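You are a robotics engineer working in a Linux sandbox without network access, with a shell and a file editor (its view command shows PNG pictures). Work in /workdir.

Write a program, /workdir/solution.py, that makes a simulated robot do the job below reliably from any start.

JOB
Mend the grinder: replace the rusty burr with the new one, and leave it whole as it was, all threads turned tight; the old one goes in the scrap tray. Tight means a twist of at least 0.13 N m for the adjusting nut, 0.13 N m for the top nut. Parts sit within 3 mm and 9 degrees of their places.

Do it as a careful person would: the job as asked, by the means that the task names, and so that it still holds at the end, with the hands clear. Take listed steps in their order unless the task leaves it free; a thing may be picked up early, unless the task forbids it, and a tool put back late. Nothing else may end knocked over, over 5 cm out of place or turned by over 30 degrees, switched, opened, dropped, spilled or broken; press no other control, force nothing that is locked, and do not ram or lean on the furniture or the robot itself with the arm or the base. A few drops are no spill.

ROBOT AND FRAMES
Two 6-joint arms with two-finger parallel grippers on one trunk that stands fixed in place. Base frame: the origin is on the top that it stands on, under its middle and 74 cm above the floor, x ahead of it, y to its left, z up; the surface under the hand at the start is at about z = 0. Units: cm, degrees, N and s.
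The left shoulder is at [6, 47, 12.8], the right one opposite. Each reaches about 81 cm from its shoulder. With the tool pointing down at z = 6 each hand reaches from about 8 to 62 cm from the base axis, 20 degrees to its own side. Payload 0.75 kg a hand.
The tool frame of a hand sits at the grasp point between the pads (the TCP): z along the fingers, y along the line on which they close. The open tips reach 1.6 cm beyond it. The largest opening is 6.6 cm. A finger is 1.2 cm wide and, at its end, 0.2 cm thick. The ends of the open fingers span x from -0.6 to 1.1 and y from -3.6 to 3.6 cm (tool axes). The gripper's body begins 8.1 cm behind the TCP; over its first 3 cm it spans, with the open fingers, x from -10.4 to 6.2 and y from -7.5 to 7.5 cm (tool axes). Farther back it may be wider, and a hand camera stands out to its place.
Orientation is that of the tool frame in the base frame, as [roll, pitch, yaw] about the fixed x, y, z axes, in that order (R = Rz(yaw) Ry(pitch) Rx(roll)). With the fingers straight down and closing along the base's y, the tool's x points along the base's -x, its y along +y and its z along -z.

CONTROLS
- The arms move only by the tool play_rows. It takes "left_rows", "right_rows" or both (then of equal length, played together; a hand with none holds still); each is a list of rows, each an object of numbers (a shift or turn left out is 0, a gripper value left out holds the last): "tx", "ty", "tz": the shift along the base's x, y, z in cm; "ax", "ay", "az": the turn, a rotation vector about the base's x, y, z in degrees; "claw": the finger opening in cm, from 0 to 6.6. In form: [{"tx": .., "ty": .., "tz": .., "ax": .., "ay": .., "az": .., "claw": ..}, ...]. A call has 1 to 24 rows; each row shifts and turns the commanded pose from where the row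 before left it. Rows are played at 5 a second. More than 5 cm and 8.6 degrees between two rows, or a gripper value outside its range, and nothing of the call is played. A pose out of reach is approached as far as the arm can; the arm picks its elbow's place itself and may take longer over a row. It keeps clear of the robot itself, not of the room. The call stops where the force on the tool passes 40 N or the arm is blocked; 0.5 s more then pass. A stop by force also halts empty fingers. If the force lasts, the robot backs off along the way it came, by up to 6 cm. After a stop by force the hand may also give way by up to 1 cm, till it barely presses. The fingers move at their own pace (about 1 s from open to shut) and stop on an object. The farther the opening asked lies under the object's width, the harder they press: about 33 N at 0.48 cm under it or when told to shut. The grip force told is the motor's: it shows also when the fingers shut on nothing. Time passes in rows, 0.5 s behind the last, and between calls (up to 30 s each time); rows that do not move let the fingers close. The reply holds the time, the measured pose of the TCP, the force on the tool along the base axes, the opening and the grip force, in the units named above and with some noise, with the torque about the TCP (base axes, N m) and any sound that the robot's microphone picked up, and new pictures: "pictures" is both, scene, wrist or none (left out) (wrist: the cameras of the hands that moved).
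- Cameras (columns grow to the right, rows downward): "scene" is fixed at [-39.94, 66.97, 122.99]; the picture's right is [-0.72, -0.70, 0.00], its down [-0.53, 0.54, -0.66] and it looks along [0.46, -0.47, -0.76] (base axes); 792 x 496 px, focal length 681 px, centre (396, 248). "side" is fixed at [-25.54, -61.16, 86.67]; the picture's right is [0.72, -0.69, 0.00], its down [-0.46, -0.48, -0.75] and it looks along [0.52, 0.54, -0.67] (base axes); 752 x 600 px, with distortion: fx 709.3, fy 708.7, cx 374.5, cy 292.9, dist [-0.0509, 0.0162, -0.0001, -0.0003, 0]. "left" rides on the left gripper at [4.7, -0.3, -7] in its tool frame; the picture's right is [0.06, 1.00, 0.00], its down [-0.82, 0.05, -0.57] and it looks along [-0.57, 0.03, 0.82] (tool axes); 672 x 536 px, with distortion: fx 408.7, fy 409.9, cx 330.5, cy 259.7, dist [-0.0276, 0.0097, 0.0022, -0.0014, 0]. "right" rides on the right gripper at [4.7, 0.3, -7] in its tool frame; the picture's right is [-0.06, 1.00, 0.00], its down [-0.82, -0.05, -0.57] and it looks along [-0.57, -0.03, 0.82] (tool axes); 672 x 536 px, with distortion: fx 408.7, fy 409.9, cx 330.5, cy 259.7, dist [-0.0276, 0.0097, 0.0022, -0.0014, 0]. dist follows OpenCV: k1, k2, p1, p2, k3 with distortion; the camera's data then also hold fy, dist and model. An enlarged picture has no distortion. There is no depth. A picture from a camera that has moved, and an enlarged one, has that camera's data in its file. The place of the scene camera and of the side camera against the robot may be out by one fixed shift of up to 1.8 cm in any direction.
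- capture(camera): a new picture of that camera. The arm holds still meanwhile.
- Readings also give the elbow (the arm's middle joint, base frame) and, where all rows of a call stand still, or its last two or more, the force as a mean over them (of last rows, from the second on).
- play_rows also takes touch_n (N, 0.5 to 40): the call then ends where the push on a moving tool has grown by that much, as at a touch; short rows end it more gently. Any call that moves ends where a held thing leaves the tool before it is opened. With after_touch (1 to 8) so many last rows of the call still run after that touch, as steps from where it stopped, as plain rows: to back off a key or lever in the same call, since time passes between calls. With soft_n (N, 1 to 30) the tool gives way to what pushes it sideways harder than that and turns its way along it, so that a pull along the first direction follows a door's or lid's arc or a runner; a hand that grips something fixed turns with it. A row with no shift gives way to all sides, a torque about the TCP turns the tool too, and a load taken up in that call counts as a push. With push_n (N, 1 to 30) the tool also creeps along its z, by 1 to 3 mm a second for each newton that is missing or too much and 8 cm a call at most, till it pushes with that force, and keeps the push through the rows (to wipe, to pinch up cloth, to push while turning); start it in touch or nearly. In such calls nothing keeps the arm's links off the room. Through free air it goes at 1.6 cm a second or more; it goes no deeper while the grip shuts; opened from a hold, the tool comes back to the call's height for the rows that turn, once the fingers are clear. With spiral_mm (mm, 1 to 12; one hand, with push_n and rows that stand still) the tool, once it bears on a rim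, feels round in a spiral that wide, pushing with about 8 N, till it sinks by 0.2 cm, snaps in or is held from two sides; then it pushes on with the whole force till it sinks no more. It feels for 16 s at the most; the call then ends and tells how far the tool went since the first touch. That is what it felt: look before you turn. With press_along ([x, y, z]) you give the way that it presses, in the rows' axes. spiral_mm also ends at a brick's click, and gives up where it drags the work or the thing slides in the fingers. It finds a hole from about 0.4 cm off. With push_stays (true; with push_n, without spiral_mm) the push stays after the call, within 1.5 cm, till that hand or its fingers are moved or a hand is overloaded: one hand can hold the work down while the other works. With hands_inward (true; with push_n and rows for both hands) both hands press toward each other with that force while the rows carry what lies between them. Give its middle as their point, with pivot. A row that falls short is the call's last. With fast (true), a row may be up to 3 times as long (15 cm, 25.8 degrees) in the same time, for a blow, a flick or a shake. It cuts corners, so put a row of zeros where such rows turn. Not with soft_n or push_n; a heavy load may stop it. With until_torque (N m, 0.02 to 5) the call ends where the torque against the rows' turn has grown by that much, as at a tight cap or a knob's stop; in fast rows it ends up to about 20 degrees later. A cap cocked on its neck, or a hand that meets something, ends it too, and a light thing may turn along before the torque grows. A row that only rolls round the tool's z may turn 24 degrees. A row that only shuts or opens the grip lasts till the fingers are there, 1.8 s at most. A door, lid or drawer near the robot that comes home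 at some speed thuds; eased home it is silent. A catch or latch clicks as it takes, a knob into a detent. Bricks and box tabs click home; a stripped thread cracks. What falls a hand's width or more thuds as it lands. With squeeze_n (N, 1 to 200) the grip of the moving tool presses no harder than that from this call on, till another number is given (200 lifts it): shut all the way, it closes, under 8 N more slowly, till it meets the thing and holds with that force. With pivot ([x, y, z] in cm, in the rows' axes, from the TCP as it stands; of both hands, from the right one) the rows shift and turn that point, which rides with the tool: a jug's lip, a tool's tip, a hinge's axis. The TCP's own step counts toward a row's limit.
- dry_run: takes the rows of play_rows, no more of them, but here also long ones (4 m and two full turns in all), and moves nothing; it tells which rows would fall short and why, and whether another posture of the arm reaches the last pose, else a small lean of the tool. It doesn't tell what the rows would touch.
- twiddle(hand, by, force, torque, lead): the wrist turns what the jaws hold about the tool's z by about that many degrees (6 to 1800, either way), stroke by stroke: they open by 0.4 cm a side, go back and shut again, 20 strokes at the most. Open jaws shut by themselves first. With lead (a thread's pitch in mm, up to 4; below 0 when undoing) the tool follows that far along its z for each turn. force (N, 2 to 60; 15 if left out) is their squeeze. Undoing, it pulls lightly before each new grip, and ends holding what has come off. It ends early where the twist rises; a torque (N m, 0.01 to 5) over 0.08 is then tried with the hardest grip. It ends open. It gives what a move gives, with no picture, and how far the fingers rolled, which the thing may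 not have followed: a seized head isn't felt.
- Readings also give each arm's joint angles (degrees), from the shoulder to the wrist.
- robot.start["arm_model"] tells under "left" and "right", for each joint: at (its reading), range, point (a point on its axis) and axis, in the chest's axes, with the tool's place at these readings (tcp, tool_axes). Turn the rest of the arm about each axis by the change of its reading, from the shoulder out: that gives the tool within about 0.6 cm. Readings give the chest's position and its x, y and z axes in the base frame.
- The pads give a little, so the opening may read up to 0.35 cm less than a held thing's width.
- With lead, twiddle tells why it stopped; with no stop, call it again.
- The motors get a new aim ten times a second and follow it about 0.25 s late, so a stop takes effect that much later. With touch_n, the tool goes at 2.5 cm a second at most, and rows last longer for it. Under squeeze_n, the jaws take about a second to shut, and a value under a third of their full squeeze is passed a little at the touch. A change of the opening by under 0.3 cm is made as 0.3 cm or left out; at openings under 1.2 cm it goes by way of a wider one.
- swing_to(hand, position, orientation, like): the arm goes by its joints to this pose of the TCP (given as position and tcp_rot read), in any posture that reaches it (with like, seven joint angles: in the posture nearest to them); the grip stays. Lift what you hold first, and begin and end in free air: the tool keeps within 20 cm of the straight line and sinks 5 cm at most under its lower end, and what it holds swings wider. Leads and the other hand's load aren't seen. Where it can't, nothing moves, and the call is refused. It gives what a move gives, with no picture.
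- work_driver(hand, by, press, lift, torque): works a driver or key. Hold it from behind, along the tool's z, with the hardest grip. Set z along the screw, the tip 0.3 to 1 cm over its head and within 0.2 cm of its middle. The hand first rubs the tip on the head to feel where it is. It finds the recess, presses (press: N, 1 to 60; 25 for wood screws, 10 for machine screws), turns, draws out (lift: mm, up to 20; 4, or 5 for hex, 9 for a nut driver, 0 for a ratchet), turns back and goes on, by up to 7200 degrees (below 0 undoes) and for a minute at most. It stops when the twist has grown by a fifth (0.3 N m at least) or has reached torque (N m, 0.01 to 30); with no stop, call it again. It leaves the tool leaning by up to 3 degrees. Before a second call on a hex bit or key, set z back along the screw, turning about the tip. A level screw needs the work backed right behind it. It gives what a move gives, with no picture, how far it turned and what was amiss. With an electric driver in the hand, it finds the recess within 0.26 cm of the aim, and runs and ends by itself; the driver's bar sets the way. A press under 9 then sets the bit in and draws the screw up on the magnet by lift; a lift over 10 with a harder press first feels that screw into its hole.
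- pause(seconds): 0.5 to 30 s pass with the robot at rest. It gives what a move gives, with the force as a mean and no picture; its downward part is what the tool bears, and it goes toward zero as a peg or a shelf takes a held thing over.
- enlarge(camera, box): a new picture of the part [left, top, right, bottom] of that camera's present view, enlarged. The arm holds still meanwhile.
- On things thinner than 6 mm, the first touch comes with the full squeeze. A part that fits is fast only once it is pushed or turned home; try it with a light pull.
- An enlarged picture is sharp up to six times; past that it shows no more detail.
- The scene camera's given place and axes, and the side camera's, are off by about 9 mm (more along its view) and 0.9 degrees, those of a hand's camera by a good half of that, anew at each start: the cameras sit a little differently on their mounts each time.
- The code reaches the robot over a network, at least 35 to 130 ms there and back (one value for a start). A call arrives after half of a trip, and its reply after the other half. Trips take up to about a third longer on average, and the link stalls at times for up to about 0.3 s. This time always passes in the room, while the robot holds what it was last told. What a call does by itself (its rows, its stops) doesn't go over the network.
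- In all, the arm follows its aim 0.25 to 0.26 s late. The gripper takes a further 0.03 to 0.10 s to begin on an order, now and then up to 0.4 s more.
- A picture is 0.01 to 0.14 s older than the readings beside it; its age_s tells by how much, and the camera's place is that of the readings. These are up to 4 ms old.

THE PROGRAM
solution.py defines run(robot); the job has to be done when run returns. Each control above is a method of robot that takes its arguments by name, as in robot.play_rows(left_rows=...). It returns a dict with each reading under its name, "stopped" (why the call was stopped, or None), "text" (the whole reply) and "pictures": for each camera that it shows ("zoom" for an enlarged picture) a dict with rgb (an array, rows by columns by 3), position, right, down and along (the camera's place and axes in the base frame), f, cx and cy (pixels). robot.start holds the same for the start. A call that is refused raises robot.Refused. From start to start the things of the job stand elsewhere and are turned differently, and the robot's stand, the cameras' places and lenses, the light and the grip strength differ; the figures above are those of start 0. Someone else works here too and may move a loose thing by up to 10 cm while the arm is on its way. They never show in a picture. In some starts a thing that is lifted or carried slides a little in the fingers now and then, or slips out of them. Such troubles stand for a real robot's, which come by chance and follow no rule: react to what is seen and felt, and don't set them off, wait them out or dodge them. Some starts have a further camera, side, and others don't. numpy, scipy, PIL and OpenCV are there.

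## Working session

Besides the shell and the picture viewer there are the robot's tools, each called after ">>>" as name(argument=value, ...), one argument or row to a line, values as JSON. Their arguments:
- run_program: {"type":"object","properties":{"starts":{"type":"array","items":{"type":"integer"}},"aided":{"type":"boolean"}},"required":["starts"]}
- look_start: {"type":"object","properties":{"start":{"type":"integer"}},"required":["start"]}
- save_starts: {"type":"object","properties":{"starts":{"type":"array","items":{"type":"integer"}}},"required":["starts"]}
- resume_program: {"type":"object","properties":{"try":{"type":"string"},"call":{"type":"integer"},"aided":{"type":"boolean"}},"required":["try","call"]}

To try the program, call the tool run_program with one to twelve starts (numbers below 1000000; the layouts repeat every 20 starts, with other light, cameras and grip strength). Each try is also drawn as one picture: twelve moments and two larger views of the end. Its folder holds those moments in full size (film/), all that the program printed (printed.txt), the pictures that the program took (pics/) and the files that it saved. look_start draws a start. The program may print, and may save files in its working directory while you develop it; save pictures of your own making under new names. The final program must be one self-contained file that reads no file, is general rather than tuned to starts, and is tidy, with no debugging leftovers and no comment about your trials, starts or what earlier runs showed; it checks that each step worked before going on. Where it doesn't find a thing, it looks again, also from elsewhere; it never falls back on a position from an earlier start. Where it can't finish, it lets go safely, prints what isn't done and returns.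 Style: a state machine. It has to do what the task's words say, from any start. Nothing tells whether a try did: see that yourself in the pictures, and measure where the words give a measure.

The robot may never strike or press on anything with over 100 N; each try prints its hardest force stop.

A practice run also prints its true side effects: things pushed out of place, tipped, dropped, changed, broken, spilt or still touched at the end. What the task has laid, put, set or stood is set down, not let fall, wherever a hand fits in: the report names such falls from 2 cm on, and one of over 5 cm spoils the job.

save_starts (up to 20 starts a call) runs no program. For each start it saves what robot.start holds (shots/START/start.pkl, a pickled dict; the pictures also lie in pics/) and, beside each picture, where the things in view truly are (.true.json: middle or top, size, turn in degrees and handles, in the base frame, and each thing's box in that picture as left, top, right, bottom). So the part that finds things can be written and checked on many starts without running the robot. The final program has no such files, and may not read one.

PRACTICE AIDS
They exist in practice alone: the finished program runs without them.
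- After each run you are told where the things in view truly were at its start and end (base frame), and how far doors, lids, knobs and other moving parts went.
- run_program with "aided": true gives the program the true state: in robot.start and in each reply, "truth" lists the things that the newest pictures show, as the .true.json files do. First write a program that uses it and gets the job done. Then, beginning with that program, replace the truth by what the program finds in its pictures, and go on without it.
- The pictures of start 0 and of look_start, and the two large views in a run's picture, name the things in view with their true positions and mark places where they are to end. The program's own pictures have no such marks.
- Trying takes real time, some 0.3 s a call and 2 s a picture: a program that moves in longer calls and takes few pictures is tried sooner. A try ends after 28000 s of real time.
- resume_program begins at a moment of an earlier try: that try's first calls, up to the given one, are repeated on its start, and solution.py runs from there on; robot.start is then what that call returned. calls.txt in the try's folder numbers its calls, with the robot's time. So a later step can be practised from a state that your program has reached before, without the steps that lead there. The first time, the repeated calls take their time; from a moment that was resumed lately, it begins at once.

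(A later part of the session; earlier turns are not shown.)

```bash
cd /workdir && ls -la . src dev && cat src/a_geom.py src/b_model.py
```

```text
.:
total 84
drwxr-xr-x 11 agent agent  4096 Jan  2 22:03 .
drwxr-xr-x 22 root  root   4096 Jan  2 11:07 ..
drwxr-xr-x  2 agent agent  4096 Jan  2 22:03 __pycache__
drwxr-xr-x  2 agent agent  4096 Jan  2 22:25 dev
drwxr-xr-x  2 agent agent  4096 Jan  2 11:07 pics
drwxr-xr-x 31 agent agent  4096 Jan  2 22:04 runs
drwxr-xr-x 22 agent agent  4096 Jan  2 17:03 shots
-rw-r--r--  1 agent agent 33194 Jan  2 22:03 solution.py
drwxr-xr-x  2 agent agent  4096 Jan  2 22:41 src
drwxr-xr-x  2 agent agent  4096 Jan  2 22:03 src_old
drwxr-xr-x  3 agent agent  4096 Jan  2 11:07 start0
drwxr-xr-x  2 agent agent  4096 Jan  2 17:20 v

dev:
total 220
drwxr-xr-x  2 agent agent  4096 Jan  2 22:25 .
drwxr-xr-x 11 agent agent  4096 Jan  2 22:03 ..
-rw-r--r--  1 agent agent  1657 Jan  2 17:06 base0.py
-rw-r--r--  1 agent agent  2304 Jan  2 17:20 base1.py
-rw-r--r--  1 agent agent   428 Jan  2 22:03 base2.py
-rw-r--r--  1 agent agent  2641 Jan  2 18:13 base3.py
-rw-r--r--  1 agent agent  1291 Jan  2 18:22 dr.py
-rw-r--r--  1 agent agent   995 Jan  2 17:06 e1.py
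-rw-r--r--  1 agent agent  1147 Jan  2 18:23 e10.py
-rw-r--r--  1 agent agent  1212 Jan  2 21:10 e11.py
-rw-r--r--  1 agent agent  1286 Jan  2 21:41 e12.py
-rw-r--r--  1 agent agent  1306 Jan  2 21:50 e13.py
-rw-r--r--  1 agent agent  1855 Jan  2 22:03 e14.py
-rw-r--r--  1 agent agent  1721 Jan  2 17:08 e2.py
-rw-r--r--  1 agent agent  1051 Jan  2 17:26 e3.py
-rw-r--r--  1 agent agent   863 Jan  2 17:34 e4.py
-rw-r--r--  1 agent agent   756 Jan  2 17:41 e5.py
-rw-r--r--  1 agent agent   780 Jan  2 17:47 e6.py
-rw-r--r--  1 agent agent   836 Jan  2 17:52 e7.py
-rw-r--r--  1 agent agent   671 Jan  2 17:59 e8.py
-rw-r--r--  1 agent agent  1505 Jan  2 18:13 e9.py
-rw-r--r--  1 agent agent  1407 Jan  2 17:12 fing.py
-rw-r--r--  1 agent agent  3435 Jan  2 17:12 fing2.py
-rw-r--r--  1 agent agent   821 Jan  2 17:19 fric.py
-rw-r--r--  1 agent agent  1242 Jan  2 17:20 fric2.py
-rw-r--r--  1 agent agent  1279 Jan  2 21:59 g.pkl
-rw-r--r--  1 agent agent  3129 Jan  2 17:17 gm.py
-rw-r--r--  1 agent agent   447 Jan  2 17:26 h.py
-rw-r--r--  1 agent agent  1991 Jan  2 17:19 kin.py
-rw-r--r--  1 agent agent  1239 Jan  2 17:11 ld.py
-rwxr-xr-x  1 agent agent   135 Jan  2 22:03 mk.sh
-rw-r--r--  1 agent agent  1129 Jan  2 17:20 plot.py
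-rw-r--r--  1 agent agent 39709 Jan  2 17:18 poses.pkl
-rw-r--r--  1 agent agent   746 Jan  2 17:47 rec.py
-rw-r--r--  1 agent agent  6190 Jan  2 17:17 shape.py
-rw-r--r--  1 agent agent  6983 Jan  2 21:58 shape2.py
-rw-r--r--  1 agent agent   576 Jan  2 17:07 sheet.py
-rw-r--r--  1 agent agent  2786 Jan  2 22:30 t1.py
-rw-r--r--  1 agent agent   560 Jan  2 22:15 t2.py
-rw-r--r--  1 agent agent   908 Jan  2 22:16 t3.py
-rw-r--r--  1 agent agent  1501 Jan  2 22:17 t4.py
-rw-r--r--  1 agent agent   851 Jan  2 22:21 t5.py
-rw-r--r--  1 agent agent  1488 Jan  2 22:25 t6.py
-rw-r--r--  1 agent agent  1252 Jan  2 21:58 vw.py

src:
total 76
drwxr-xr-x  2 agent agent  4096 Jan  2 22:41 .
drwxr-xr-x 11 agent agent  4096 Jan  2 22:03 ..
-rw-r--r--  1 agent agent  1940 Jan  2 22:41 a_geom.py
-rw-r--r--  1 agent agent  6667 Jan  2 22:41 b_model.py
-rw-r--r--  1 agent agent 13108 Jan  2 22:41 c_vision.py
-rw-r--r--  1 agent agent 13888 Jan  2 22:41 d_arm.py
-rw-r--r--  1 agent agent  2688 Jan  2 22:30 e_calib.py
-rw-r--r--  1 agent agent 11745 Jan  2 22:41 f_scene.py
-rw-r--r--  1 agent agent  5799 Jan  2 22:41 g_plan.py
from collections import namedtuple
from contextlib import suppress
from copy import copy

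import cv2
import numpy as np
from scipy.ndimage import binary_closing, distance_transform_edt, gaussian_filter1d, map_coordinates
from scipy.spatial import cKDTree
from scipy.spatial.transform import Rotation

# ---------------------------------------------------------------- geometry (cm, degrees)

inv = np.linalg.inv
norm = np.linalg.norm


def frame(at=(0, 0, 0), turn=(0, 0, 0)):
    """Rigid transform from a position and a rotation vector."""
    T = np.eye(4)
    T[:3, :3] = Rotation.from_rotvec(np.array(turn, float), degrees=True).as_matrix()
    T[:3, 3] = at
    return T


def upright(x, y, z=0.0, yaw=0.0):
    return frame((x, y, z), (0, 0, yaw))


def apply(T, points):
    return np.asarray(points, float) @ T[:3, :3].T + T[:3, 3]


def turn_of(T):
    return Rotation.from_matrix(T[:3, :3]).as_rotvec(degrees=True)


def twist_of(T):
    return np.r_[T[:3, 3], turn_of(T)]


def yaw_of(T):
    return np.degrees(np.arctan2(T[1, 0], T[0, 0]))


def tilt_of(T):
    return np.degrees(np.arccos(np.clip(abs(T[2, 2]), 0, 1)))


def wrap(angle, period=360.0):
    return (angle + period / 2) % period - period / 2


def bearing(v):
    return np.degrees(np.arctan2(v[1], v[0]))


def heading(yaw):
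    return np.array([np.cos(np.radians(yaw)), np.sin(np.radians(yaw))])


def spread(*sigmas):
    return np.diag(np.square(np.array(sigmas, float)))


def jacobian(function, x):
    here = function(x)
    return np.array([function(x + 1e-3 * d) - here for d in np.eye(len(x))]).T / 1e-3


def shifted(T, by):
    return frame(by) @ T


def raised(T, by):
    return shifted(T, (0, 0, by))


def levelled(T):
    return upright(*T[:3, 3], yaw_of(T))


def lattice(centre, reach, step):
    line = np.arange(-round(reach / step), round(reach / step) + 1) * step
    return np.stack(np.meshgrid(line, line), -1).reshape(-1, 2) + centre


# ---------------------------------------------------------------- shapes

PAINT = dict(table=(175, 163, 130), wood=(115, 70, 38), red=(150, 42, 34), iron=(52, 51, 50), brass=(135, 95, 20),
             blue=(62, 86, 94), steel=(140, 135, 120), rust=(105, 62, 36), green=(62, 98, 58), black=(24, 23, 20))

# A convex piece. Its outline counts with that weight; a crease shows even against its own paint.
Solid = namedtuple('Solid', 'name paint points weight crease', defaults=(1.0, False))

# A part of the grinder: the height of its seat, its own height, its width where it is gripped, the height of the
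# fingertips on it, the turn after which it fits again (0: any), and the pitch and length of its thread.
Part = namedtuple('Part', 'shape seat height width tips period pitch thread', defaults=(0, 0.0, 0.0))


def lathe(*profile, at=(0, 0)):
    """Points of a turned shape from (radius, z) pairs."""
    ring = np.array([heading(a) for a in np.arange(0, 360, 5.0)])
    return np.concatenate([np.c_[r * ring + at, np.full(len(ring), z)] for r, z in profile])


def block(*profile, corner=0.0):
    """Points of a square shape from (half width, z) pairs."""
    angles = np.add.outer(np.arange(4) * 90.0, np.linspace(0, 90, 5) if corner else [45.0])
    return np.array([[*((half - corner) * np.sign(heading(row.mean())) + corner * heading(a)), z]
                     for half, z in profile for row in angles for a in row])


def placed(solids, T):
    return [solid._replace(points=apply(T, solid.points)) for solid in solids]


def radius_of(solids):
    return max(norm(solid.points[:, :2], axis=1).max() for solid in solids)


def fingers(opening):
    shape = np.array([(0.85, 0.2, 1.6), (0.85, -0.012, 1.6), (-0.12, -0.015, 1.6), (2.1, 2.9, -4.6),
                      (-2.95, 0.78, -6.1), (-1, 4, -6.1)]) + (0, opening / 2, 0)
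    return [Solid('finger', 'black', shape * (1, side, 1)) for side in (1, -1)]


def burr_shape(paint):
    return [Solid('cone', paint, lathe((1.71, 0), (1.71, 0.3), (1.25, 2.0)), 0.3),
            Solid('neck', paint, lathe((1.25, 2.0), (1.25, 3.6)), 0.5),
            Solid('face', paint, lathe((1.25, 3.6)), 1, True),
            Solid('hole', 'black', block((0.68, 3.6)), 1, True)]


def crank_shape():
    x = np.linspace(1.1, 7.9, 10)
    y = 0.71 * np.sin((x - 1.27) / 7.2 * 2 * np.pi)
    across = [0.56 * heading(90 + np.degrees(np.arctan(slope))) for slope in np.gradient(y, x)]
    cuts = [[(*(p + side * d), z) for side in (-1, 1) for z in (0, 0.33)] for p, d in zip(np.c_[x, y], across)]
    return [*[Solid('arm', 'iron', np.array(a + b)) for a, b in zip(cuts, cuts[1:])],
            Solid('arm', 'iron', lathe((0.98, 0), (0.98, 0.33), at=(8.5, 0))),
            Solid('hub', 'iron', lathe((1.3, 0), (1.3, 1.4))),
            Solid('hole', 'black', block((0.44, 1.4)), 1, True),
            Solid('stem', 'wood', lathe((0.55, 0.3), (0.65, 1.9), at=(8.5, 0)), 0),
            Solid('knob', 'wood', lathe((0.8, 1.7), (1.27, 2.14), (1.27, 3.28), (0.8, 3.7), at=(8.5, 0)))]


def ring_shape(paint, radius, height, hole):
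    return [Solid('wall', paint, lathe((radius, 0), (radius, height)), 0.5),
            Solid('face', paint, lathe((radius, height)), 1, True), hole]


PARTS = {
    'rusty burr': Part(burr_shape('rust'), 8.2, 3.6, 2.5, 2.35, 90),
    'burr': Part(burr_shape('steel'), 8.2, 3.6, 2.5, 2.35, 90),
    'cover': Part([Solid('dome', 'red', lathe((5, 0.55), (5, 0.79), (3.9, 1.66), (3, 2.2))),
                   Solid('boss', 'red', lathe((1.575, 2.25), (1.575, 3.65)), 0.4, True),
                   Solid('hole', 'steel', lathe((0.655, 3.7)), 1, True)], 10.3, 3.7, 3.15, 2.6),
    'adjusting nut': Part(ring_shape('brass', 2.09, 1.1, Solid('hole', 'brass', lathe((0.66, 1.1)), 1, True)),
                          14.0, 1.1, 4.2, 0.2, 0, 0.175, 1.1),
    'collar': Part(ring_shape('blue', 1.4, 0.9, Solid('hole', 'black', block((0.44, 0.9)), 1, True)),
                   15.1, 0.9, 2.8, 0.22, 90),
    'crank': Part(crank_shape(), 16.0, 1.4, 2.6, 0.3, 360),
    'top nut': Part([Solid('cap', 'brass', lathe((1.24, 0), (1.24, 1.2), (0.9, 1.77), (0.35, 1.98)))],
                    17.4, 2.0, 2.5, 0.3, 0, 0.1, 0.6)}
UPPER_PARTS = ['cover', 'adjusting nut', 'collar', 'crank', 'top nut']
TRAY = [Solid('tray', 'green', block((5.2, 0), (5.5, 1.6), (5.5, 2.2), corner=1.2))]
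TRAY_FLOOR = 0.4
CLEAR = 19.1        # a part whose foot is this high is off the shaft
BODY = [Solid('foot', 'wood', block((6.69, 0.1), (6.69, 1.05), corner=0.25)),
        Solid('box', 'wood', block((5.75, 0.9), (5.75, 6.6)), 0),
        Solid('plate', 'wood', block((6.36, 6.85), (6.36, 7.34), corner=0.25)),
        Solid('throat', 'iron', lathe((3, 7.4), (4.8, 10)), 0),
        Solid('hopper', 'iron', lathe((5, 10), (5, 10.8))),
        Solid('bowl', 'black', lathe((4.635, 10.8)), 1, True)]
TRUNK = [Solid('trunk', 'iron', lathe((radius, top), at=(x, 0))) for x, radius, top in
         ((0, 5, 5), (0, 3.2, 13), (-1, 2, 60))]


def shape_of(name):
    return TRAY if name == 'tray' else PARTS[name].shape


def period_of(name):
    return 90 if name == 'tray' else PARTS[name].period


def shaft_above(z):
    """What shows of the shaft over that height."""
    sections = [('big square', block, 0.6, 8.6, 11.6, 0), ('thread', lathe, 0.6, 11.8, 14.85, 1),
                ('square', block, 0.4, 15.0, 17.27, 0.5), ('tip', lathe, 0.3, 17.4, 18.5, 1)]
    return [Solid(name, 'steel', form((half, max(low, z)), (half, high)), weight)
            for name, form, half, low, high, weight in sections if high > z + 0.1]


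def grinder_shape(stack, unsure=None):
    """The grinder with parts at these heights on its shaft. Only what is sure to be in place counts for its outline."""
    solids, top = list(BODY), 0
    for name, height in stack.items():
        for solid in placed(PARTS[name].shape, upright(0, 0, height)):
            loose = name == unsure or solid.name in ('arm', 'knob', 'cone')
            solids += [] if solid.name == 'hole' else [solid._replace(weight=0 if loose else solid.weight)]
        top = height + PARTS[name].height
    return solids + shaft_above(top)


def columns(solids):
    """The room that solids take up on the table, as points with the height of their tops."""
    points = []
    for solid in solids:
        rim = cv2.convexHull(solid.points[:, :2].astype(np.float32))
        grid = lattice(rim[:, 0].mean(0), np.ptp(rim[:, 0], axis=0).max() / 2, 0.8)
        inside = [point for point in grid if cv2.pointPolygonTest(rim, point.tolist(), False) > 0]
        points += [(*point, solid.points[:, 2].max()) for point in [*rim[::3, 0], *inside]]
    return np.array(points)
```

```bash
cd /workdir && cat src/c_vision.py src/d_arm.py
```

```text
# ---------------------------------------------------------------- outline tracking

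def log_colour(rgb):
    """Brightness and two hue channels; shading and colour cast only add to them."""
    r, g, b = np.moveaxis(np.log(np.asarray(rgb, np.float32) + 10), -1, 0)
    return np.stack([(r + g + b) / 4, 1.6 * (r - g), 1.1 * (g - b)], -1)


class View:
    """An undistorted picture with its pinhole camera and the camera's pose as read."""

    def __init__(self, picture):
        rgb = np.ascontiguousarray(picture['rgb'])
        self.size = np.array(rgb.shape[1::-1])
        self.f = picture['f']
        self.centre = np.array([picture['cx'], picture['cy']]) - 0.5
        if 'dist' in picture:
            ideal = np.array([[self.f, 0, self.centre[0]], [0, self.f, self.centre[1]], [0, 0, 1]])
            real = ideal.copy()
            real[1, 1] = picture['fy']
            maps = cv2.initUndistortRectifyMap(real, np.array(picture['dist'], float), None, ideal,
                                               rgb.shape[1::-1], cv2.CV_32FC1)
            rgb = cv2.remap(rgb, *maps, cv2.INTER_CUBIC, borderMode=cv2.BORDER_REPLICATE)
        self.rgb = rgb.astype(np.float32)
        u, _, v = np.linalg.svd(np.c_[picture['right'], picture['down'], picture['along']])
        self.read = np.eye(4)
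        self.read[:3, :3] = u @ v
        self.read[:3, 3] = picture['position']
        self.levels = {}

    def project(self, points):
        """Pixels of points given in the camera's frame."""
        return self.f * points[..., :2] / np.maximum(points[..., 2:], 0.3) + self.centre

    def inside(self, pixels, margin=0):
        return np.all((pixels >= margin) & (pixels <= self.size - 1 - margin), -1)

    def sample(self, pixels):
        p = pixels.astype(np.float32)
        return cv2.remap(self.rgb, p[..., 0], p[..., 1], cv2.INTER_LINEAR, borderMode=cv2.BORDER_REPLICATE)

    def on_level(self, camera, pixels, z):
        """Where the rays through the pixels meet the level z, for that camera pose."""
        p = np.asarray(pixels, float)
        rays = np.concatenate([(p - self.centre) / self.f, np.ones_like(p[..., :1])], -1) @ camera[:3, :3].T
        return camera[:3, 3] + rays * (z - camera[2, 3]) / np.minimum(rays[..., 2:], -1e-3)

    def reduced(self, scale):
        """The colours at that scale, and how much of an edge there is across each of eight directions."""
        if scale not in self.levels:
            small = cv2.resize(self.rgb, None, fx=scale, fy=scale, interpolation=cv2.INTER_AREA)
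            colour = cv2.GaussianBlur(log_colour(small).astype(np.float32), (0, 0), 0.9)
            down, right = np.gradient(colour, axis=(0, 1))
            total = np.hypot(norm(down, axis=2), norm(right, axis=2)) + 1e-6
            slopes = [norm(c * right + s * down, axis=2) for c, s in map(heading, np.arange(8) * 22.5)]
            edges = [cv2.dilate(d / (d + 0.02) * (d / total) ** 6, np.ones((2, 2))) for d in slopes]
            self.levels = {scale: (colour, np.array(edges, np.float32))}
        return self.levels[scale]


class Outline:
    """Points on the visible outlines of bodies, each given as (solids, pose in the camera), back to front."""

    def __init__(self, view, bodies, traced=None, spacing=5.0):
        solids = [(b, s) for b, (model, _) in enumerate(bodies) for s in model]
        layers = np.zeros(view.size[::-1], np.uint8)
        samples = []
        for k, (b, solid) in enumerate(solids):
            seen = apply(bodies[b][1], solid.points)
            pixels = view.project(seen)
            hull = cv2.convexHull(pixels.astype(np.float32), returnPoints=False)[:, 0]
            cv2.fillConvexPoly(layers, np.round(pixels[hull] * 8).astype(np.int32), k + 1, shift=3)
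            if not solid.weight or (traced is not None and b not in traced):
                continue
            after = np.roll(hull, -1)
            along = pixels[after] - pixels[hull]
            length = norm(along, axis=1) + 1e-9
            ends = np.cumsum(length)
            arc = np.arange(spacing / 2, ends[-1], spacing)
            e = np.searchsorted(ends, arc)
            i, j, t = hull[e], after[e], 1 - (ends[e] - arc) / length[e]
            at = pixels[i] + t[:, None] * along[e]
            t = t * seen[i, 2] / (t * seen[i, 2] + (1 - t) * seen[j, 2])
            points = solid.points[i] + t[:, None] * (solid.points[j] - solid.points[i])
            normal = np.c_[along[e, 1], -along[e, 0]] / length[e, None]
            samples.append(np.c_[np.full(len(e), k), points, at, normal, i, j, t][view.inside(at, 5)])
        rows = np.concatenate(samples) if samples else np.zeros((0, 11))
        own, at, normal = rows[:, 0].astype(int) + 1, rows[:, 4:6], rows[:, 6:8]

        def layer(offset):
            p = np.clip(np.round(at + offset * normal).astype(int), 0, view.size - 1)
            return layers[p[:, 1], p[:, 0]]

        paints = log_colour([PAINT['table']] + [PAINT[s.paint] for _, s in solids])
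        step = paints[layer(2.5)] - paints[own]
        crease = np.array([False] + [s.crease for _, s in solids])[own]
        keep = (layer(-1.5) <= own) & (layer(-3.5) <= own) & (layer(2.5) < own) & (layer(4) < own)
        keep &= crease | (norm(step, axis=1) > 0.05)
        own, rows = own[keep] - 1, rows[keep]
        self.view, self.layers, self.solids, self.rows = view, layers, solids, rows
        self.points, self.pixels, self.normal, self.step = rows[:, 1:4], rows[:, 4:6], rows[:, 6:8], step[keep]
        self.body = np.array([b for b, _ in solids])[own]
        self.weight = np.array([s.weight for _, s in solids], float)[own]
        self.paint = np.array([s.paint for _, s in solids])[own]

    def search(self, reach):
        """Offset along its normal of the likeliest colour edge for each point, and the edge's quality (0 to 1)."""
        count = len(self.pixels)
        if not count:
            return np.zeros(0), np.zeros(0)
        offsets = np.arange(-reach - 3, reach + 3.01, 0.5)
        line = self.pixels[:, None] + offsets[None, :, None] * self.normal[:, None]
        tangent = self.normal[:, None, ::-1] * [1, -1]
        profile = np.mean([self.view.sample(line + s * tangent) for s in (-2, -1, 0, 1, 2)], 0)
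        slope = gaussian_filter1d(profile, 1.8, axis=1, order=1) * 2
        change = gaussian_filter1d(log_colour(profile), 1.8, axis=1, order=1) * 2
        strength = norm(change, axis=2)
        size = norm(self.step, axis=1)
        agree = np.einsum('nkc,nc->nk', change, self.step) / (strength * size[:, None] + 1e-6)
        trust = np.clip(size / 0.7, 0, 1)[:, None]
        strength *= 1 - trust + trust * np.clip(0.25 + agree, 0, 1)
        strength *= self.view.inside(line, 1)
        score = np.sqrt(strength) * np.exp(-0.5 * (offsets / (1.2 * reach)) ** 2)
        peak = np.zeros(score.shape, bool)
        peak[:, 6:-6] = (strength[:, 6:-6] >= strength[:, 5:-7]) & (strength[:, 6:-6] > strength[:, 7:-5])
        best = np.clip(np.argmax(score * peak, 1), 6, len(offsets) - 7)
        n = np.arange(count)
        quality = np.clip((strength[n, best] - 0.012) / 0.04, 0, 1) * peak[n, best]
        window = best[:, None] + np.arange(-4, 5)
        ridge = np.einsum('nkc,nc->nk', slope[n[:, None], window], slope[n, best])
        top = 1 + np.argmax(ridge[:, 1:-1], 1)
        a, b, c = (ridge[n, top + d] for d in (-1, 0, 1))
        fine = np.clip(0.5 * (a - c) / np.minimum(a - 2 * b + c, -1e-6), -1, 1)
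        return offsets[best + top - 4] + 0.5 * fine, quality


class Fit:
    """A body's pose in the camera, fitted to edges about a guess with that covariance in the body's axes."""

    def __init__(self, view, solids, guess, covariance, reach, behind=(), before=()):
        prior = inv(covariance)
        self.view, self.pose, self.support = view, guess, 0.0
        self.outline, self.hit = None, np.zeros(0, bool)
        self.information = np.zeros((6, 6))
        state = np.zeros(6)
        reaches = [reach]
        while reaches[-1] > 3:
            reaches.append(max(3, reaches[-1] * 0.6))
        for reach in reaches + [2.5]:
            outline = Outline(view, [*behind, (solids, self.pose), *before], traced=[len(behind)])
            if len(outline.pixels) < 8:
                return
            offset, quality = outline.search(reach)
            target = outline.pixels + offset[:, None] * outline.normal

            def misfit(x):
                seen = view.project(apply(guess @ frame(x[:3], x[3:]), outline.points))
                return np.sum((seen - target) * outline.normal, 1)

            slopes = jacobian(misfit, state)
            noise = max(1.5, reach / 2)
            for scale in np.array([0.6, 0.4, 0.3, 0.25, 0.2]) * reach:
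                miss = misfit(state)
                weight = outline.weight * quality / (1 + (miss / scale) ** 2) / noise ** 2
                information = slopes.T @ (weight[:, None] * slopes)
                state = state - np.linalg.solve(information + prior, slopes.T @ (weight * miss) + prior @ state)
            self.pose = guess @ frame(state[:3], state[3:])
        self.outline, self.information = outline, information
        self.hit = (np.abs(misfit(state)) < 1.0 + view.f / 1000) & (quality > 0.2)
        self.support = float(np.average(self.hit, weights=outline.weight))


def likeness(colour, paint):
    """From 0 for the table's colour to 1 for the paint's."""
    away, off = (norm((colour - log_colour(PAINT[name])) * (0.5, 1, 1), axis=-1) for name in ('table', paint))
    return away / (away + off + 0.05)


def sweep(view, camera, solids, centre, reach, yaws, before=()):
    """The likeliest upright poses for the solids within reach of the centre, best first, from a grid search."""
    to_camera, size = inv(camera), radius_of(solids)
    middle = (0, 0, np.mean([solid.points[:, 2].mean() for solid in solids]))
    covered = Outline(view, before, traced=[]).layers > 0 if before else np.zeros(view.size[::-1], bool)
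    tile = reach / (2 * int(reach / (0.4 * abs(camera[2, 3] - centre[2] - middle[2])) + 0.5) + 1)
    tiles = []
    for anchor in lattice(centre[:2], reach - tile, 2 * tile):
        seen = apply(to_camera, np.r_[anchor, centre[2]] + middle)
        if 3 < seen[2] < 65 and view.inside(view.project(seen), -10):
            tiles.append((2.0 ** -max(0, int(np.log2(size / 30 * view.f / seen[2]))), seen[2], anchor))
    found = []
    for scale, depth, anchor in sorted(tiles, key=lambda t: t[0]):
        colour, edges = view.reduced(scale)
        step = 2 * depth / (view.f * scale)
        shifts = lattice((0, 0), tile, step)
        for yaw in yaws:
            pose = upright(*anchor, centre[2], yaw)
            outline = Outline(view, [(solids, to_camera @ pose)], spacing=3 / scale)
            if len(outline.pixels) < 12:
                continue
            pixels = view.project(apply(to_camera @ pose, outline.points) + (shifts @ to_camera[:3, :2].T)[:, None])
            column, row = np.moveaxis(np.clip(pixels, 0, view.size - 1).astype(int), -1, 0)
            weight = outline.weight * (view.inside(pixels) & ~covered[row, column])
            limit = np.array(colour.shape[1::-1]) - 1
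            on, within = (np.clip((pixels + 0.5) * scale - d * outline.normal, 0, limit).astype(int) for d in (0, 2))
            direction = np.round(np.degrees(np.arctan2(*outline.normal.T[::-1])) / 22.5).astype(int) % 8
            score = edges[direction, on[..., 1], on[..., 0]]
            for paint in np.unique(outline.paint):
                own = outline.paint == paint
                score[:, own] += likeness(colour[within[:, own, 1], within[:, own, 0]], paint)
            score = (score * weight).sum(1) / np.maximum(weight.sum(1), 0.6 * outline.weight.sum())
            found.append((score.max(), shifted(pose, (*shifts[score.argmax()], 0))))
    poses = []
    for _, pose in sorted(found, key=lambda f: -f[0]):
        if all(norm(apply(pose, (size, 0, 0)) - apply(other, (size, 0, 0))) > size / 3 for other in poses):
            poses.append(pose)
    return poses


def red_patches(view, camera, level):
    """The area and the middle of each red patch, taken to lie on that level."""
    colour = log_colour(cv2.GaussianBlur(view.rgb, (0, 0), 1.5))
    mask = (colour[..., 1] / 1.6 - colour[..., 2] / 1.1 > 0.3).astype(np.uint8)
    count, labels = cv2.connectedComponents(cv2.morphologyEx(mask, cv2.MORPH_OPEN, np.ones((3, 3))))
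    patches = []
    for label in range(1, count):
        hull = cv2.convexHull(np.argwhere(labels == label)[:, ::-1].astype(np.float32))[:, 0]
        patch = cv2.moments(view.on_level(camera, hull, level)[:, :2].astype(np.float32))
        patches += [(patch['m00'], np.array([patch['m10'], patch['m01']]) / patch['m00'])] if patch['m00'] > 1 else []
    return patches


def best(fits, least=8):
    """The best supported of the fits that rest on enough outline points, or None."""
    return max((fit for fit in fits if len(fit.hit) >= least), key=lambda fit: fit.support, default=None)


def sound(fit, support):
    return fit is not None and fit.support >= support


# ---------------------------------------------------------------- an arm

JOINTS = [0, 1, 3, 4, 5, 6]
BAND = np.array([0.2, 0.6, 0.3, 0.3, 0.25, 0.25])       # how far a joint trails its aim before it moves
LEAVE = np.array([0.03, 0.05, 0.05, 0.5, 0.4, 0.4])     # joint errors not worth chasing
PADS = np.array([0.25, 0, 1.1])                         # where the fingertips bear on a part, in the tool's frame
TIPS = 1.6                                              # how far the fingertips reach beyond the TCP
TRAVEL = 26.0                                           # height of the TCP on its way from place to place


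class Trouble(Exception):
    """A step did not go as it should."""


def pointing_down(at, yaw, lean=0.0):
    """Tool pose with the camera looking toward the yaw; a lean swings the fingertips that way."""
    return upright(*at, yaw) @ frame(turn=(0, 180 - lean, 0))


def facing(tool):
    return bearing(-tool[:2, 0])


def row_of(step):
    return dict(zip(('tx', 'ty', 'tz', 'ax', 'ay', 'az'), step.tolist()))


class Arm:
    """Moves one arm in true coordinates, allowing for its joints' offsets and friction."""

    def __init__(self, robot, side):
        self.robot, self.side = robot, side
        model, chest = robot.start['arm_model'][side], np.array(robot.start['chest position'], float)
        chest = np.round(chest, 1)
        axes = np.array(model['axis'], float)[JOINTS]
        self.axes = axes / norm(axes, axis=1)[:, None]
        self.points = np.array(model['point'], float)[JOINTS] + chest
        self.zero = np.array(model['at'], float)[JOINTS]
        self.limits = np.array(model['range'], float)[JOINTS]
        self.shoulder = self.points[1]
        u, _, v = np.linalg.svd(np.array(model['tool_axes'], float).T)
        self.tip = np.eye(4)
        self.tip[:3, :3], self.tip[:3, 3] = u @ v, model['tcp'] + chest
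        self.upper, self.fore, self.length = norm(np.diff([*self.points[[1, 2, 4]], self.tip[:3, 3]], axis=0), axis=1)
        self.handed = np.sign(self.axes[5, 2])
        self.offsets, self.sag = np.zeros(6), np.zeros(6)
        self.hold = None
        self.note(robot.start)
        self.aim = self.solve(pointing_down(self.read[:3, 3], 0), self.q)
        self.lens = View(robot.start['pictures'][side])
        self.mount = inv(self.read) @ self.lens.read

    def forward(self, q, slopes=False):
        T, lines = np.eye(4), []
        for axis, point, angle in zip(self.axes, self.points, q - self.zero):
            lines.append((apply(T, point), T[:3, :3] @ axis))
            T = T @ frame(point, axis * angle) @ frame(-point)
        T = T @ self.tip
        if slopes:
            return T, np.array([np.r_[np.radians(np.cross(a, T[:3, 3] - p)), a] for p, a in lines]).T
        return T

    def solve(self, T, q, free=slice(0, 6), rounds=30):
        """Joint angles for the tool pose; with three joints free, for its working point alone."""
        q = np.array(q, float)
        point = self.point if free.stop == 3 else np.zeros(3)
        for _ in range(rounds):
            now, slopes = self.forward(q, True)
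            miss = np.r_[apply(T, point) - apply(now, point), turn_of(T @ inv(now))][free]
            if norm(miss) < 1e-3:
                break
            slopes = slopes[free, free]
            step = slopes.T @ np.linalg.solve(slopes @ slopes.T + 1e-5 * np.eye(len(miss)), miss)
            q[free] += step * min(1, 20 / np.abs(step).max())
        return q

    def note(self, reply):
        """Takes over the readings of a reply."""
        side = self.side
        self.read = frame(reply[side + '_position'])
        self.read[:3, :3] = Rotation.from_euler('xyz', reply[side + '_tcp_rot'], degrees=True).as_matrix()
        self.q = self.solve(self.read, np.array(reply[side + '_joint angles'])[JOINTS], rounds=2)
        self.force = np.array(reply[side + '_wrist_force'])
        self.twist = -np.dot(reply[side + '_moment'], self.read[:3, 2])
        self.opening = reply[side + '_opening']
        self.reply = reply
        return reply

    @property
    def pose(self):
        return self.forward(self.q + self.offsets)

    @property
    def camera(self):
        return self.pose @ self.mount

    @property
    def point(self):
        """The point of the tool that has to be in the right place: the foot of what it holds, else its pads."""
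        return PADS if self.hold is None else self.hold[:3, 3]

    def outward(self, at):
        return bearing(np.asarray(at)[:2] - self.shoulder[:2])

    def attitude(self, tool):
        """The tool's lean (a rotation vector) and roll, reckoned from the arm's own plane."""
        own = upright(0, 0, 0, -self.outward(tool[:3, 3])) @ tool
        axis = np.cross((0, 0, -1), own[:3, 2])
        lean = axis * tilt_of(own) / max(norm(axis), 1e-9)
        return np.r_[lean[:2], facing(frame(turn=-lean) @ own)]

    def posed(self, at, attitude):
        lean = frame(turn=(*attitude[:2], 0))
        return upright(*at, self.outward(at)) @ lean @ pointing_down((0, 0, 0), attitude[2])

    def wrist(self, tool):
        return apply(tool, (0, 0, -self.length))

    def spare(self, tool):
        """How much farther the arm could stretch from this pose."""
        return self.upper + self.fore - norm(self.wrist(tool) - self.shoulder)

    def reaches(self, tool):
        near = norm((self.wrist(tool) - self.shoulder)[:2]) < 18
        return self.spare(tool) > 1.2 and abs(self.attitude(tool)[2]) < 162 and not near

    def eased(self, tool):
        """The pose, leaning outward as far as it takes to reach it."""
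        attitude = self.attitude(tool)
        while self.spare(tool) < 1.0 and attitude[1] > -70:
            attitude[1] -= 0.5
            tool = self.posed(tool[:3, 3], attitude)
        return tool

    def balls(self, tool, opening):
        """The forearm and the hand as balls: x, y, z and radius."""
        half = opening / 2
        hand = np.array([(0.3, half + 0.3, 1, 0.7), (0.2, half + 1, -1.5, 1.5), (-0.5, half + 2, -4.5, 2.5),
                         (0, 4.5, -10.5, 3.2), (3.8, 1.5, -9, 2.6), (-7.5, 2, -10.8, 3), (0, 1, -15, 5)])
        hand = np.r_[hand, hand * (1, -1, 1, 1)]
        wrist = self.wrist(tool)
        span = wrist - self.shoulder
        rise = np.arcsin(span[2] / norm(span)) + np.arccos(min(norm(span) / (self.upper + self.fore), 1))
        elbow = self.shoulder + self.upper * np.r_[np.cos(rise) * heading(bearing(span)), np.sin(rise)]
        forearm = np.c_[np.linspace(wrist, elbow, 7), np.full(7, 3.8)]
        return np.r_[np.c_[apply(tool, hand[:, :3]), hand[:, 3]], forearm]

    @property
    def slack(self):
        """Where in its friction band each joint is aimed."""
        return np.clip(self.aim - self.q - self.sag, -BAND, BAND)

    def rows(self, postures):
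        """The rows that take the command from the present aim through these postures."""
        aim, rows = self.aim, []
        for posture in postures:
            before, after = self.forward(aim), self.forward(posture + self.sag)
            turn = 23.9 if np.allclose(aim[:5], (posture + self.sag)[:5]) else 8.4
            step = np.r_[after[:3, 3] - before[:3, 3], turn_of(after @ inv(before))]
            parts = int(max(norm(step[:3]) / 4.5, norm(step[3:]) / turn)) + 1
            rows += [row_of(step / parts)] * parts
            aim = posture + self.sag
        return rows

    def play(self, postures, free=True, **options):
        """Aims the joints at these angles in turn, over and above their sag, which moves in free air reveal."""
        start, rows = self.q, self.rows(postures)
        self.aim = postures[-1] + self.sag
        for first in range(0, len(rows), 24):
            reply = self.note(self.robot.play_rows(**{self.side + '_rows': rows[first:first + 24]}, **options))
            if reply['stopped'] or 'out of reach' in reply['text']:
                raise Trouble(f'the {self.side} arm did not get through ({reply["stopped"] or "out of reach"})')
        if free:
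            moved = self.q - start
            slack = np.where(np.abs(moved) > 2 * BAND, 0.5 * (self.slack + BAND * np.sign(moved)), self.slack)
            self.sag = np.clip(self.aim - self.q - slack, -2, 2)
            self.aim = self.q + slack + self.sag

    def anchor(self):
        """Gives the arm its present pose as an outright command, so that its aim is known exactly."""
        self.sag = np.zeros(6)
        self.aim = self.q
        angles = Rotation.from_matrix(self.read[:3, :3]).as_euler('xyz', degrees=True)
        with suppress(self.robot.Refused):
            self.note(self.robot.swing_to(hand=self.side, position=self.read[:3, 3].tolist(),
                                          orientation=angles.tolist(), like=self.reply[self.side + '_joint angles']))

    def path(self, start, target, pace, turn):
        """Poses along a straight line; the wrist rolls the way that its limits allow."""
        start, end = (np.r_[T[:3, 3], self.attitude(T)] for T in (start, self.eased(target)))
        change = end - start
        count = int(max(norm(change[:3]) / pace, norm(change[3:5]) * 1.4 / turn, abs(change[5]) / turn)) + 1
        return [self.eased(self.posed(point[:3], point[3:])) for point in np.linspace(start, end, count + 1)[1:]]

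    def route(self, target):
        """Up to the travelling height, across, and down to the target."""
        here = self.pose
        if norm((here - target)[:2, 3]) < 1 and abs(wrap(facing(here) - facing(target))) < 15:
            return [target]
        up, down = (raised(T, max(0, TRAVEL - T[2, 3])) for T in (here, target))
        return [up] * int(here[2, 3] < TRAVEL - 1) + [down] * int(target[2, 3] < TRAVEL - 1) + [target]

    def allows(self, target):
        """Whether the robot would let the hand travel to the target."""
        poses = [self.pose]
        for corner in self.route(target):
            poses += self.path(poses[-1], corner, 25, 60)
        steps = [np.r_[(b - a)[:3, 3], turn_of(b @ inv(a))] for a, b in zip(poses, poses[1:])]
        return 'fall short' not in self.robot.dry_run(**{self.side + '_rows': [row_of(s) for s in steps]})['text']

    def glide(self, target, pace=3.0):
        """A straight move of that many cm a row."""
        q, slack, postures = self.q + self.offsets, self.slack, []
        for pose in self.path(self.pose, target, pace, 7):
            following = self.solve(pose, q)
            slack = np.clip(slack + 5 * (following - q), -BAND, BAND)
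            q = following
            postures.append(q - self.offsets + slack)
        self.play(postures)

    def travel(self, target):
        for corner in self.route(target):
            self.glide(corner)

    def nudge(self, target, free=True):
        """A short move in which each joint is first taken across its friction band."""
        now, target = self.q + self.offsets, self.eased(target)
        goal = self.solve(target, now)
        goal[3:] = np.where(np.abs(goal - now) < LEAVE, now, goal)[3:]
        step = self.solve(target, goal, slice(0, 3)) - now
        moving = np.abs(step) > np.minimum(LEAVE, 0.05)
        self.play([self.q + np.where(moving, BAND * np.sign(step), 0.5 * self.slack) + moving * step], free)

    def miss(self, target):
        """How far the tool is from the target: sideways, in height, and turned."""
        pose, target = self.pose, self.eased(target)
        shift = apply(pose, self.point) - apply(target, self.point)
        return np.array([norm(shift[:2]), abs(shift[2]), norm(turn_of(inv(pose) @ target))])

    def settle(self, target, sideways, height=0.15, free=True):
        """Nudges the tool to the target, asking a little less with every try."""
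        for attempt in range(14):
            if np.all(self.miss(target) < np.array([sideways, height, 0.9]) * (1 + max(0, attempt - 5) / 6)):
                return
            self.nudge(target, free)
        if np.any(self.miss(target) > (0.3 + sideways, 0.3 + height, 3)):
            raise Trouble(f'the {self.side} hand does not come to its place')

    def creep(self, target, step, firm=np.inf):
        """Straight up or down in short corrected steps. False where the push against the tool grows that firm."""
        rise = (apply(target, self.point) - apply(self.pose, self.point))[2]
        count = int(abs(rise) / step) + 1
        pushes = [0.0]
        for left in range(count - 1, -1, -1):
            self.nudge(raised(target, -rise * left / count), free=False)
            push = -np.sign(rise) * self.force[2]
            if push > max(np.median(pushes), 0) + firm:
                return False
            pushes.append(push)
        return True

    def relax(self):
        """Stops pushing on whatever the tool touches."""
        self.play([self.q], free=False)

    def spin(self, by, pace=23.0, sink=0.0, free=False, **options):
        """Turns the hand anticlockwise about its axis while the other joints rest, or sink by so many cm."""
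        q = self.solve(raised(self.pose, -sink), self.q + self.offsets) - self.offsets
        roll = np.eye(6)[5] * self.handed * (by + BAND[5] * np.sign(by))
        self.play([q + roll * t for t in np.linspace(0, 1, int(abs(by) / pace) + 2)], free, **options)

    def grip(self, opening):
        self.note(self.robot.play_rows(**{self.side + '_rows': [{'claw': float(min(opening, 6.6))}]}))

    def grips(self, width):
        return abs(self.opening + 0.1 - width) < 0.3 and self.reply[self.side + '_grip_force'] > 8

    def look(self, box=None):
        if box is None:
            return View(self.robot.capture(camera=self.side)['pictures'][self.side])
        return View(self.robot.enlarge(camera=self.side, box=[int(b) for b in box])['pictures']['zoom'])

    def hand(self):
        """The fingers as a body in the hand's camera."""
        return fingers(self.opening), inv(self.mount)
```

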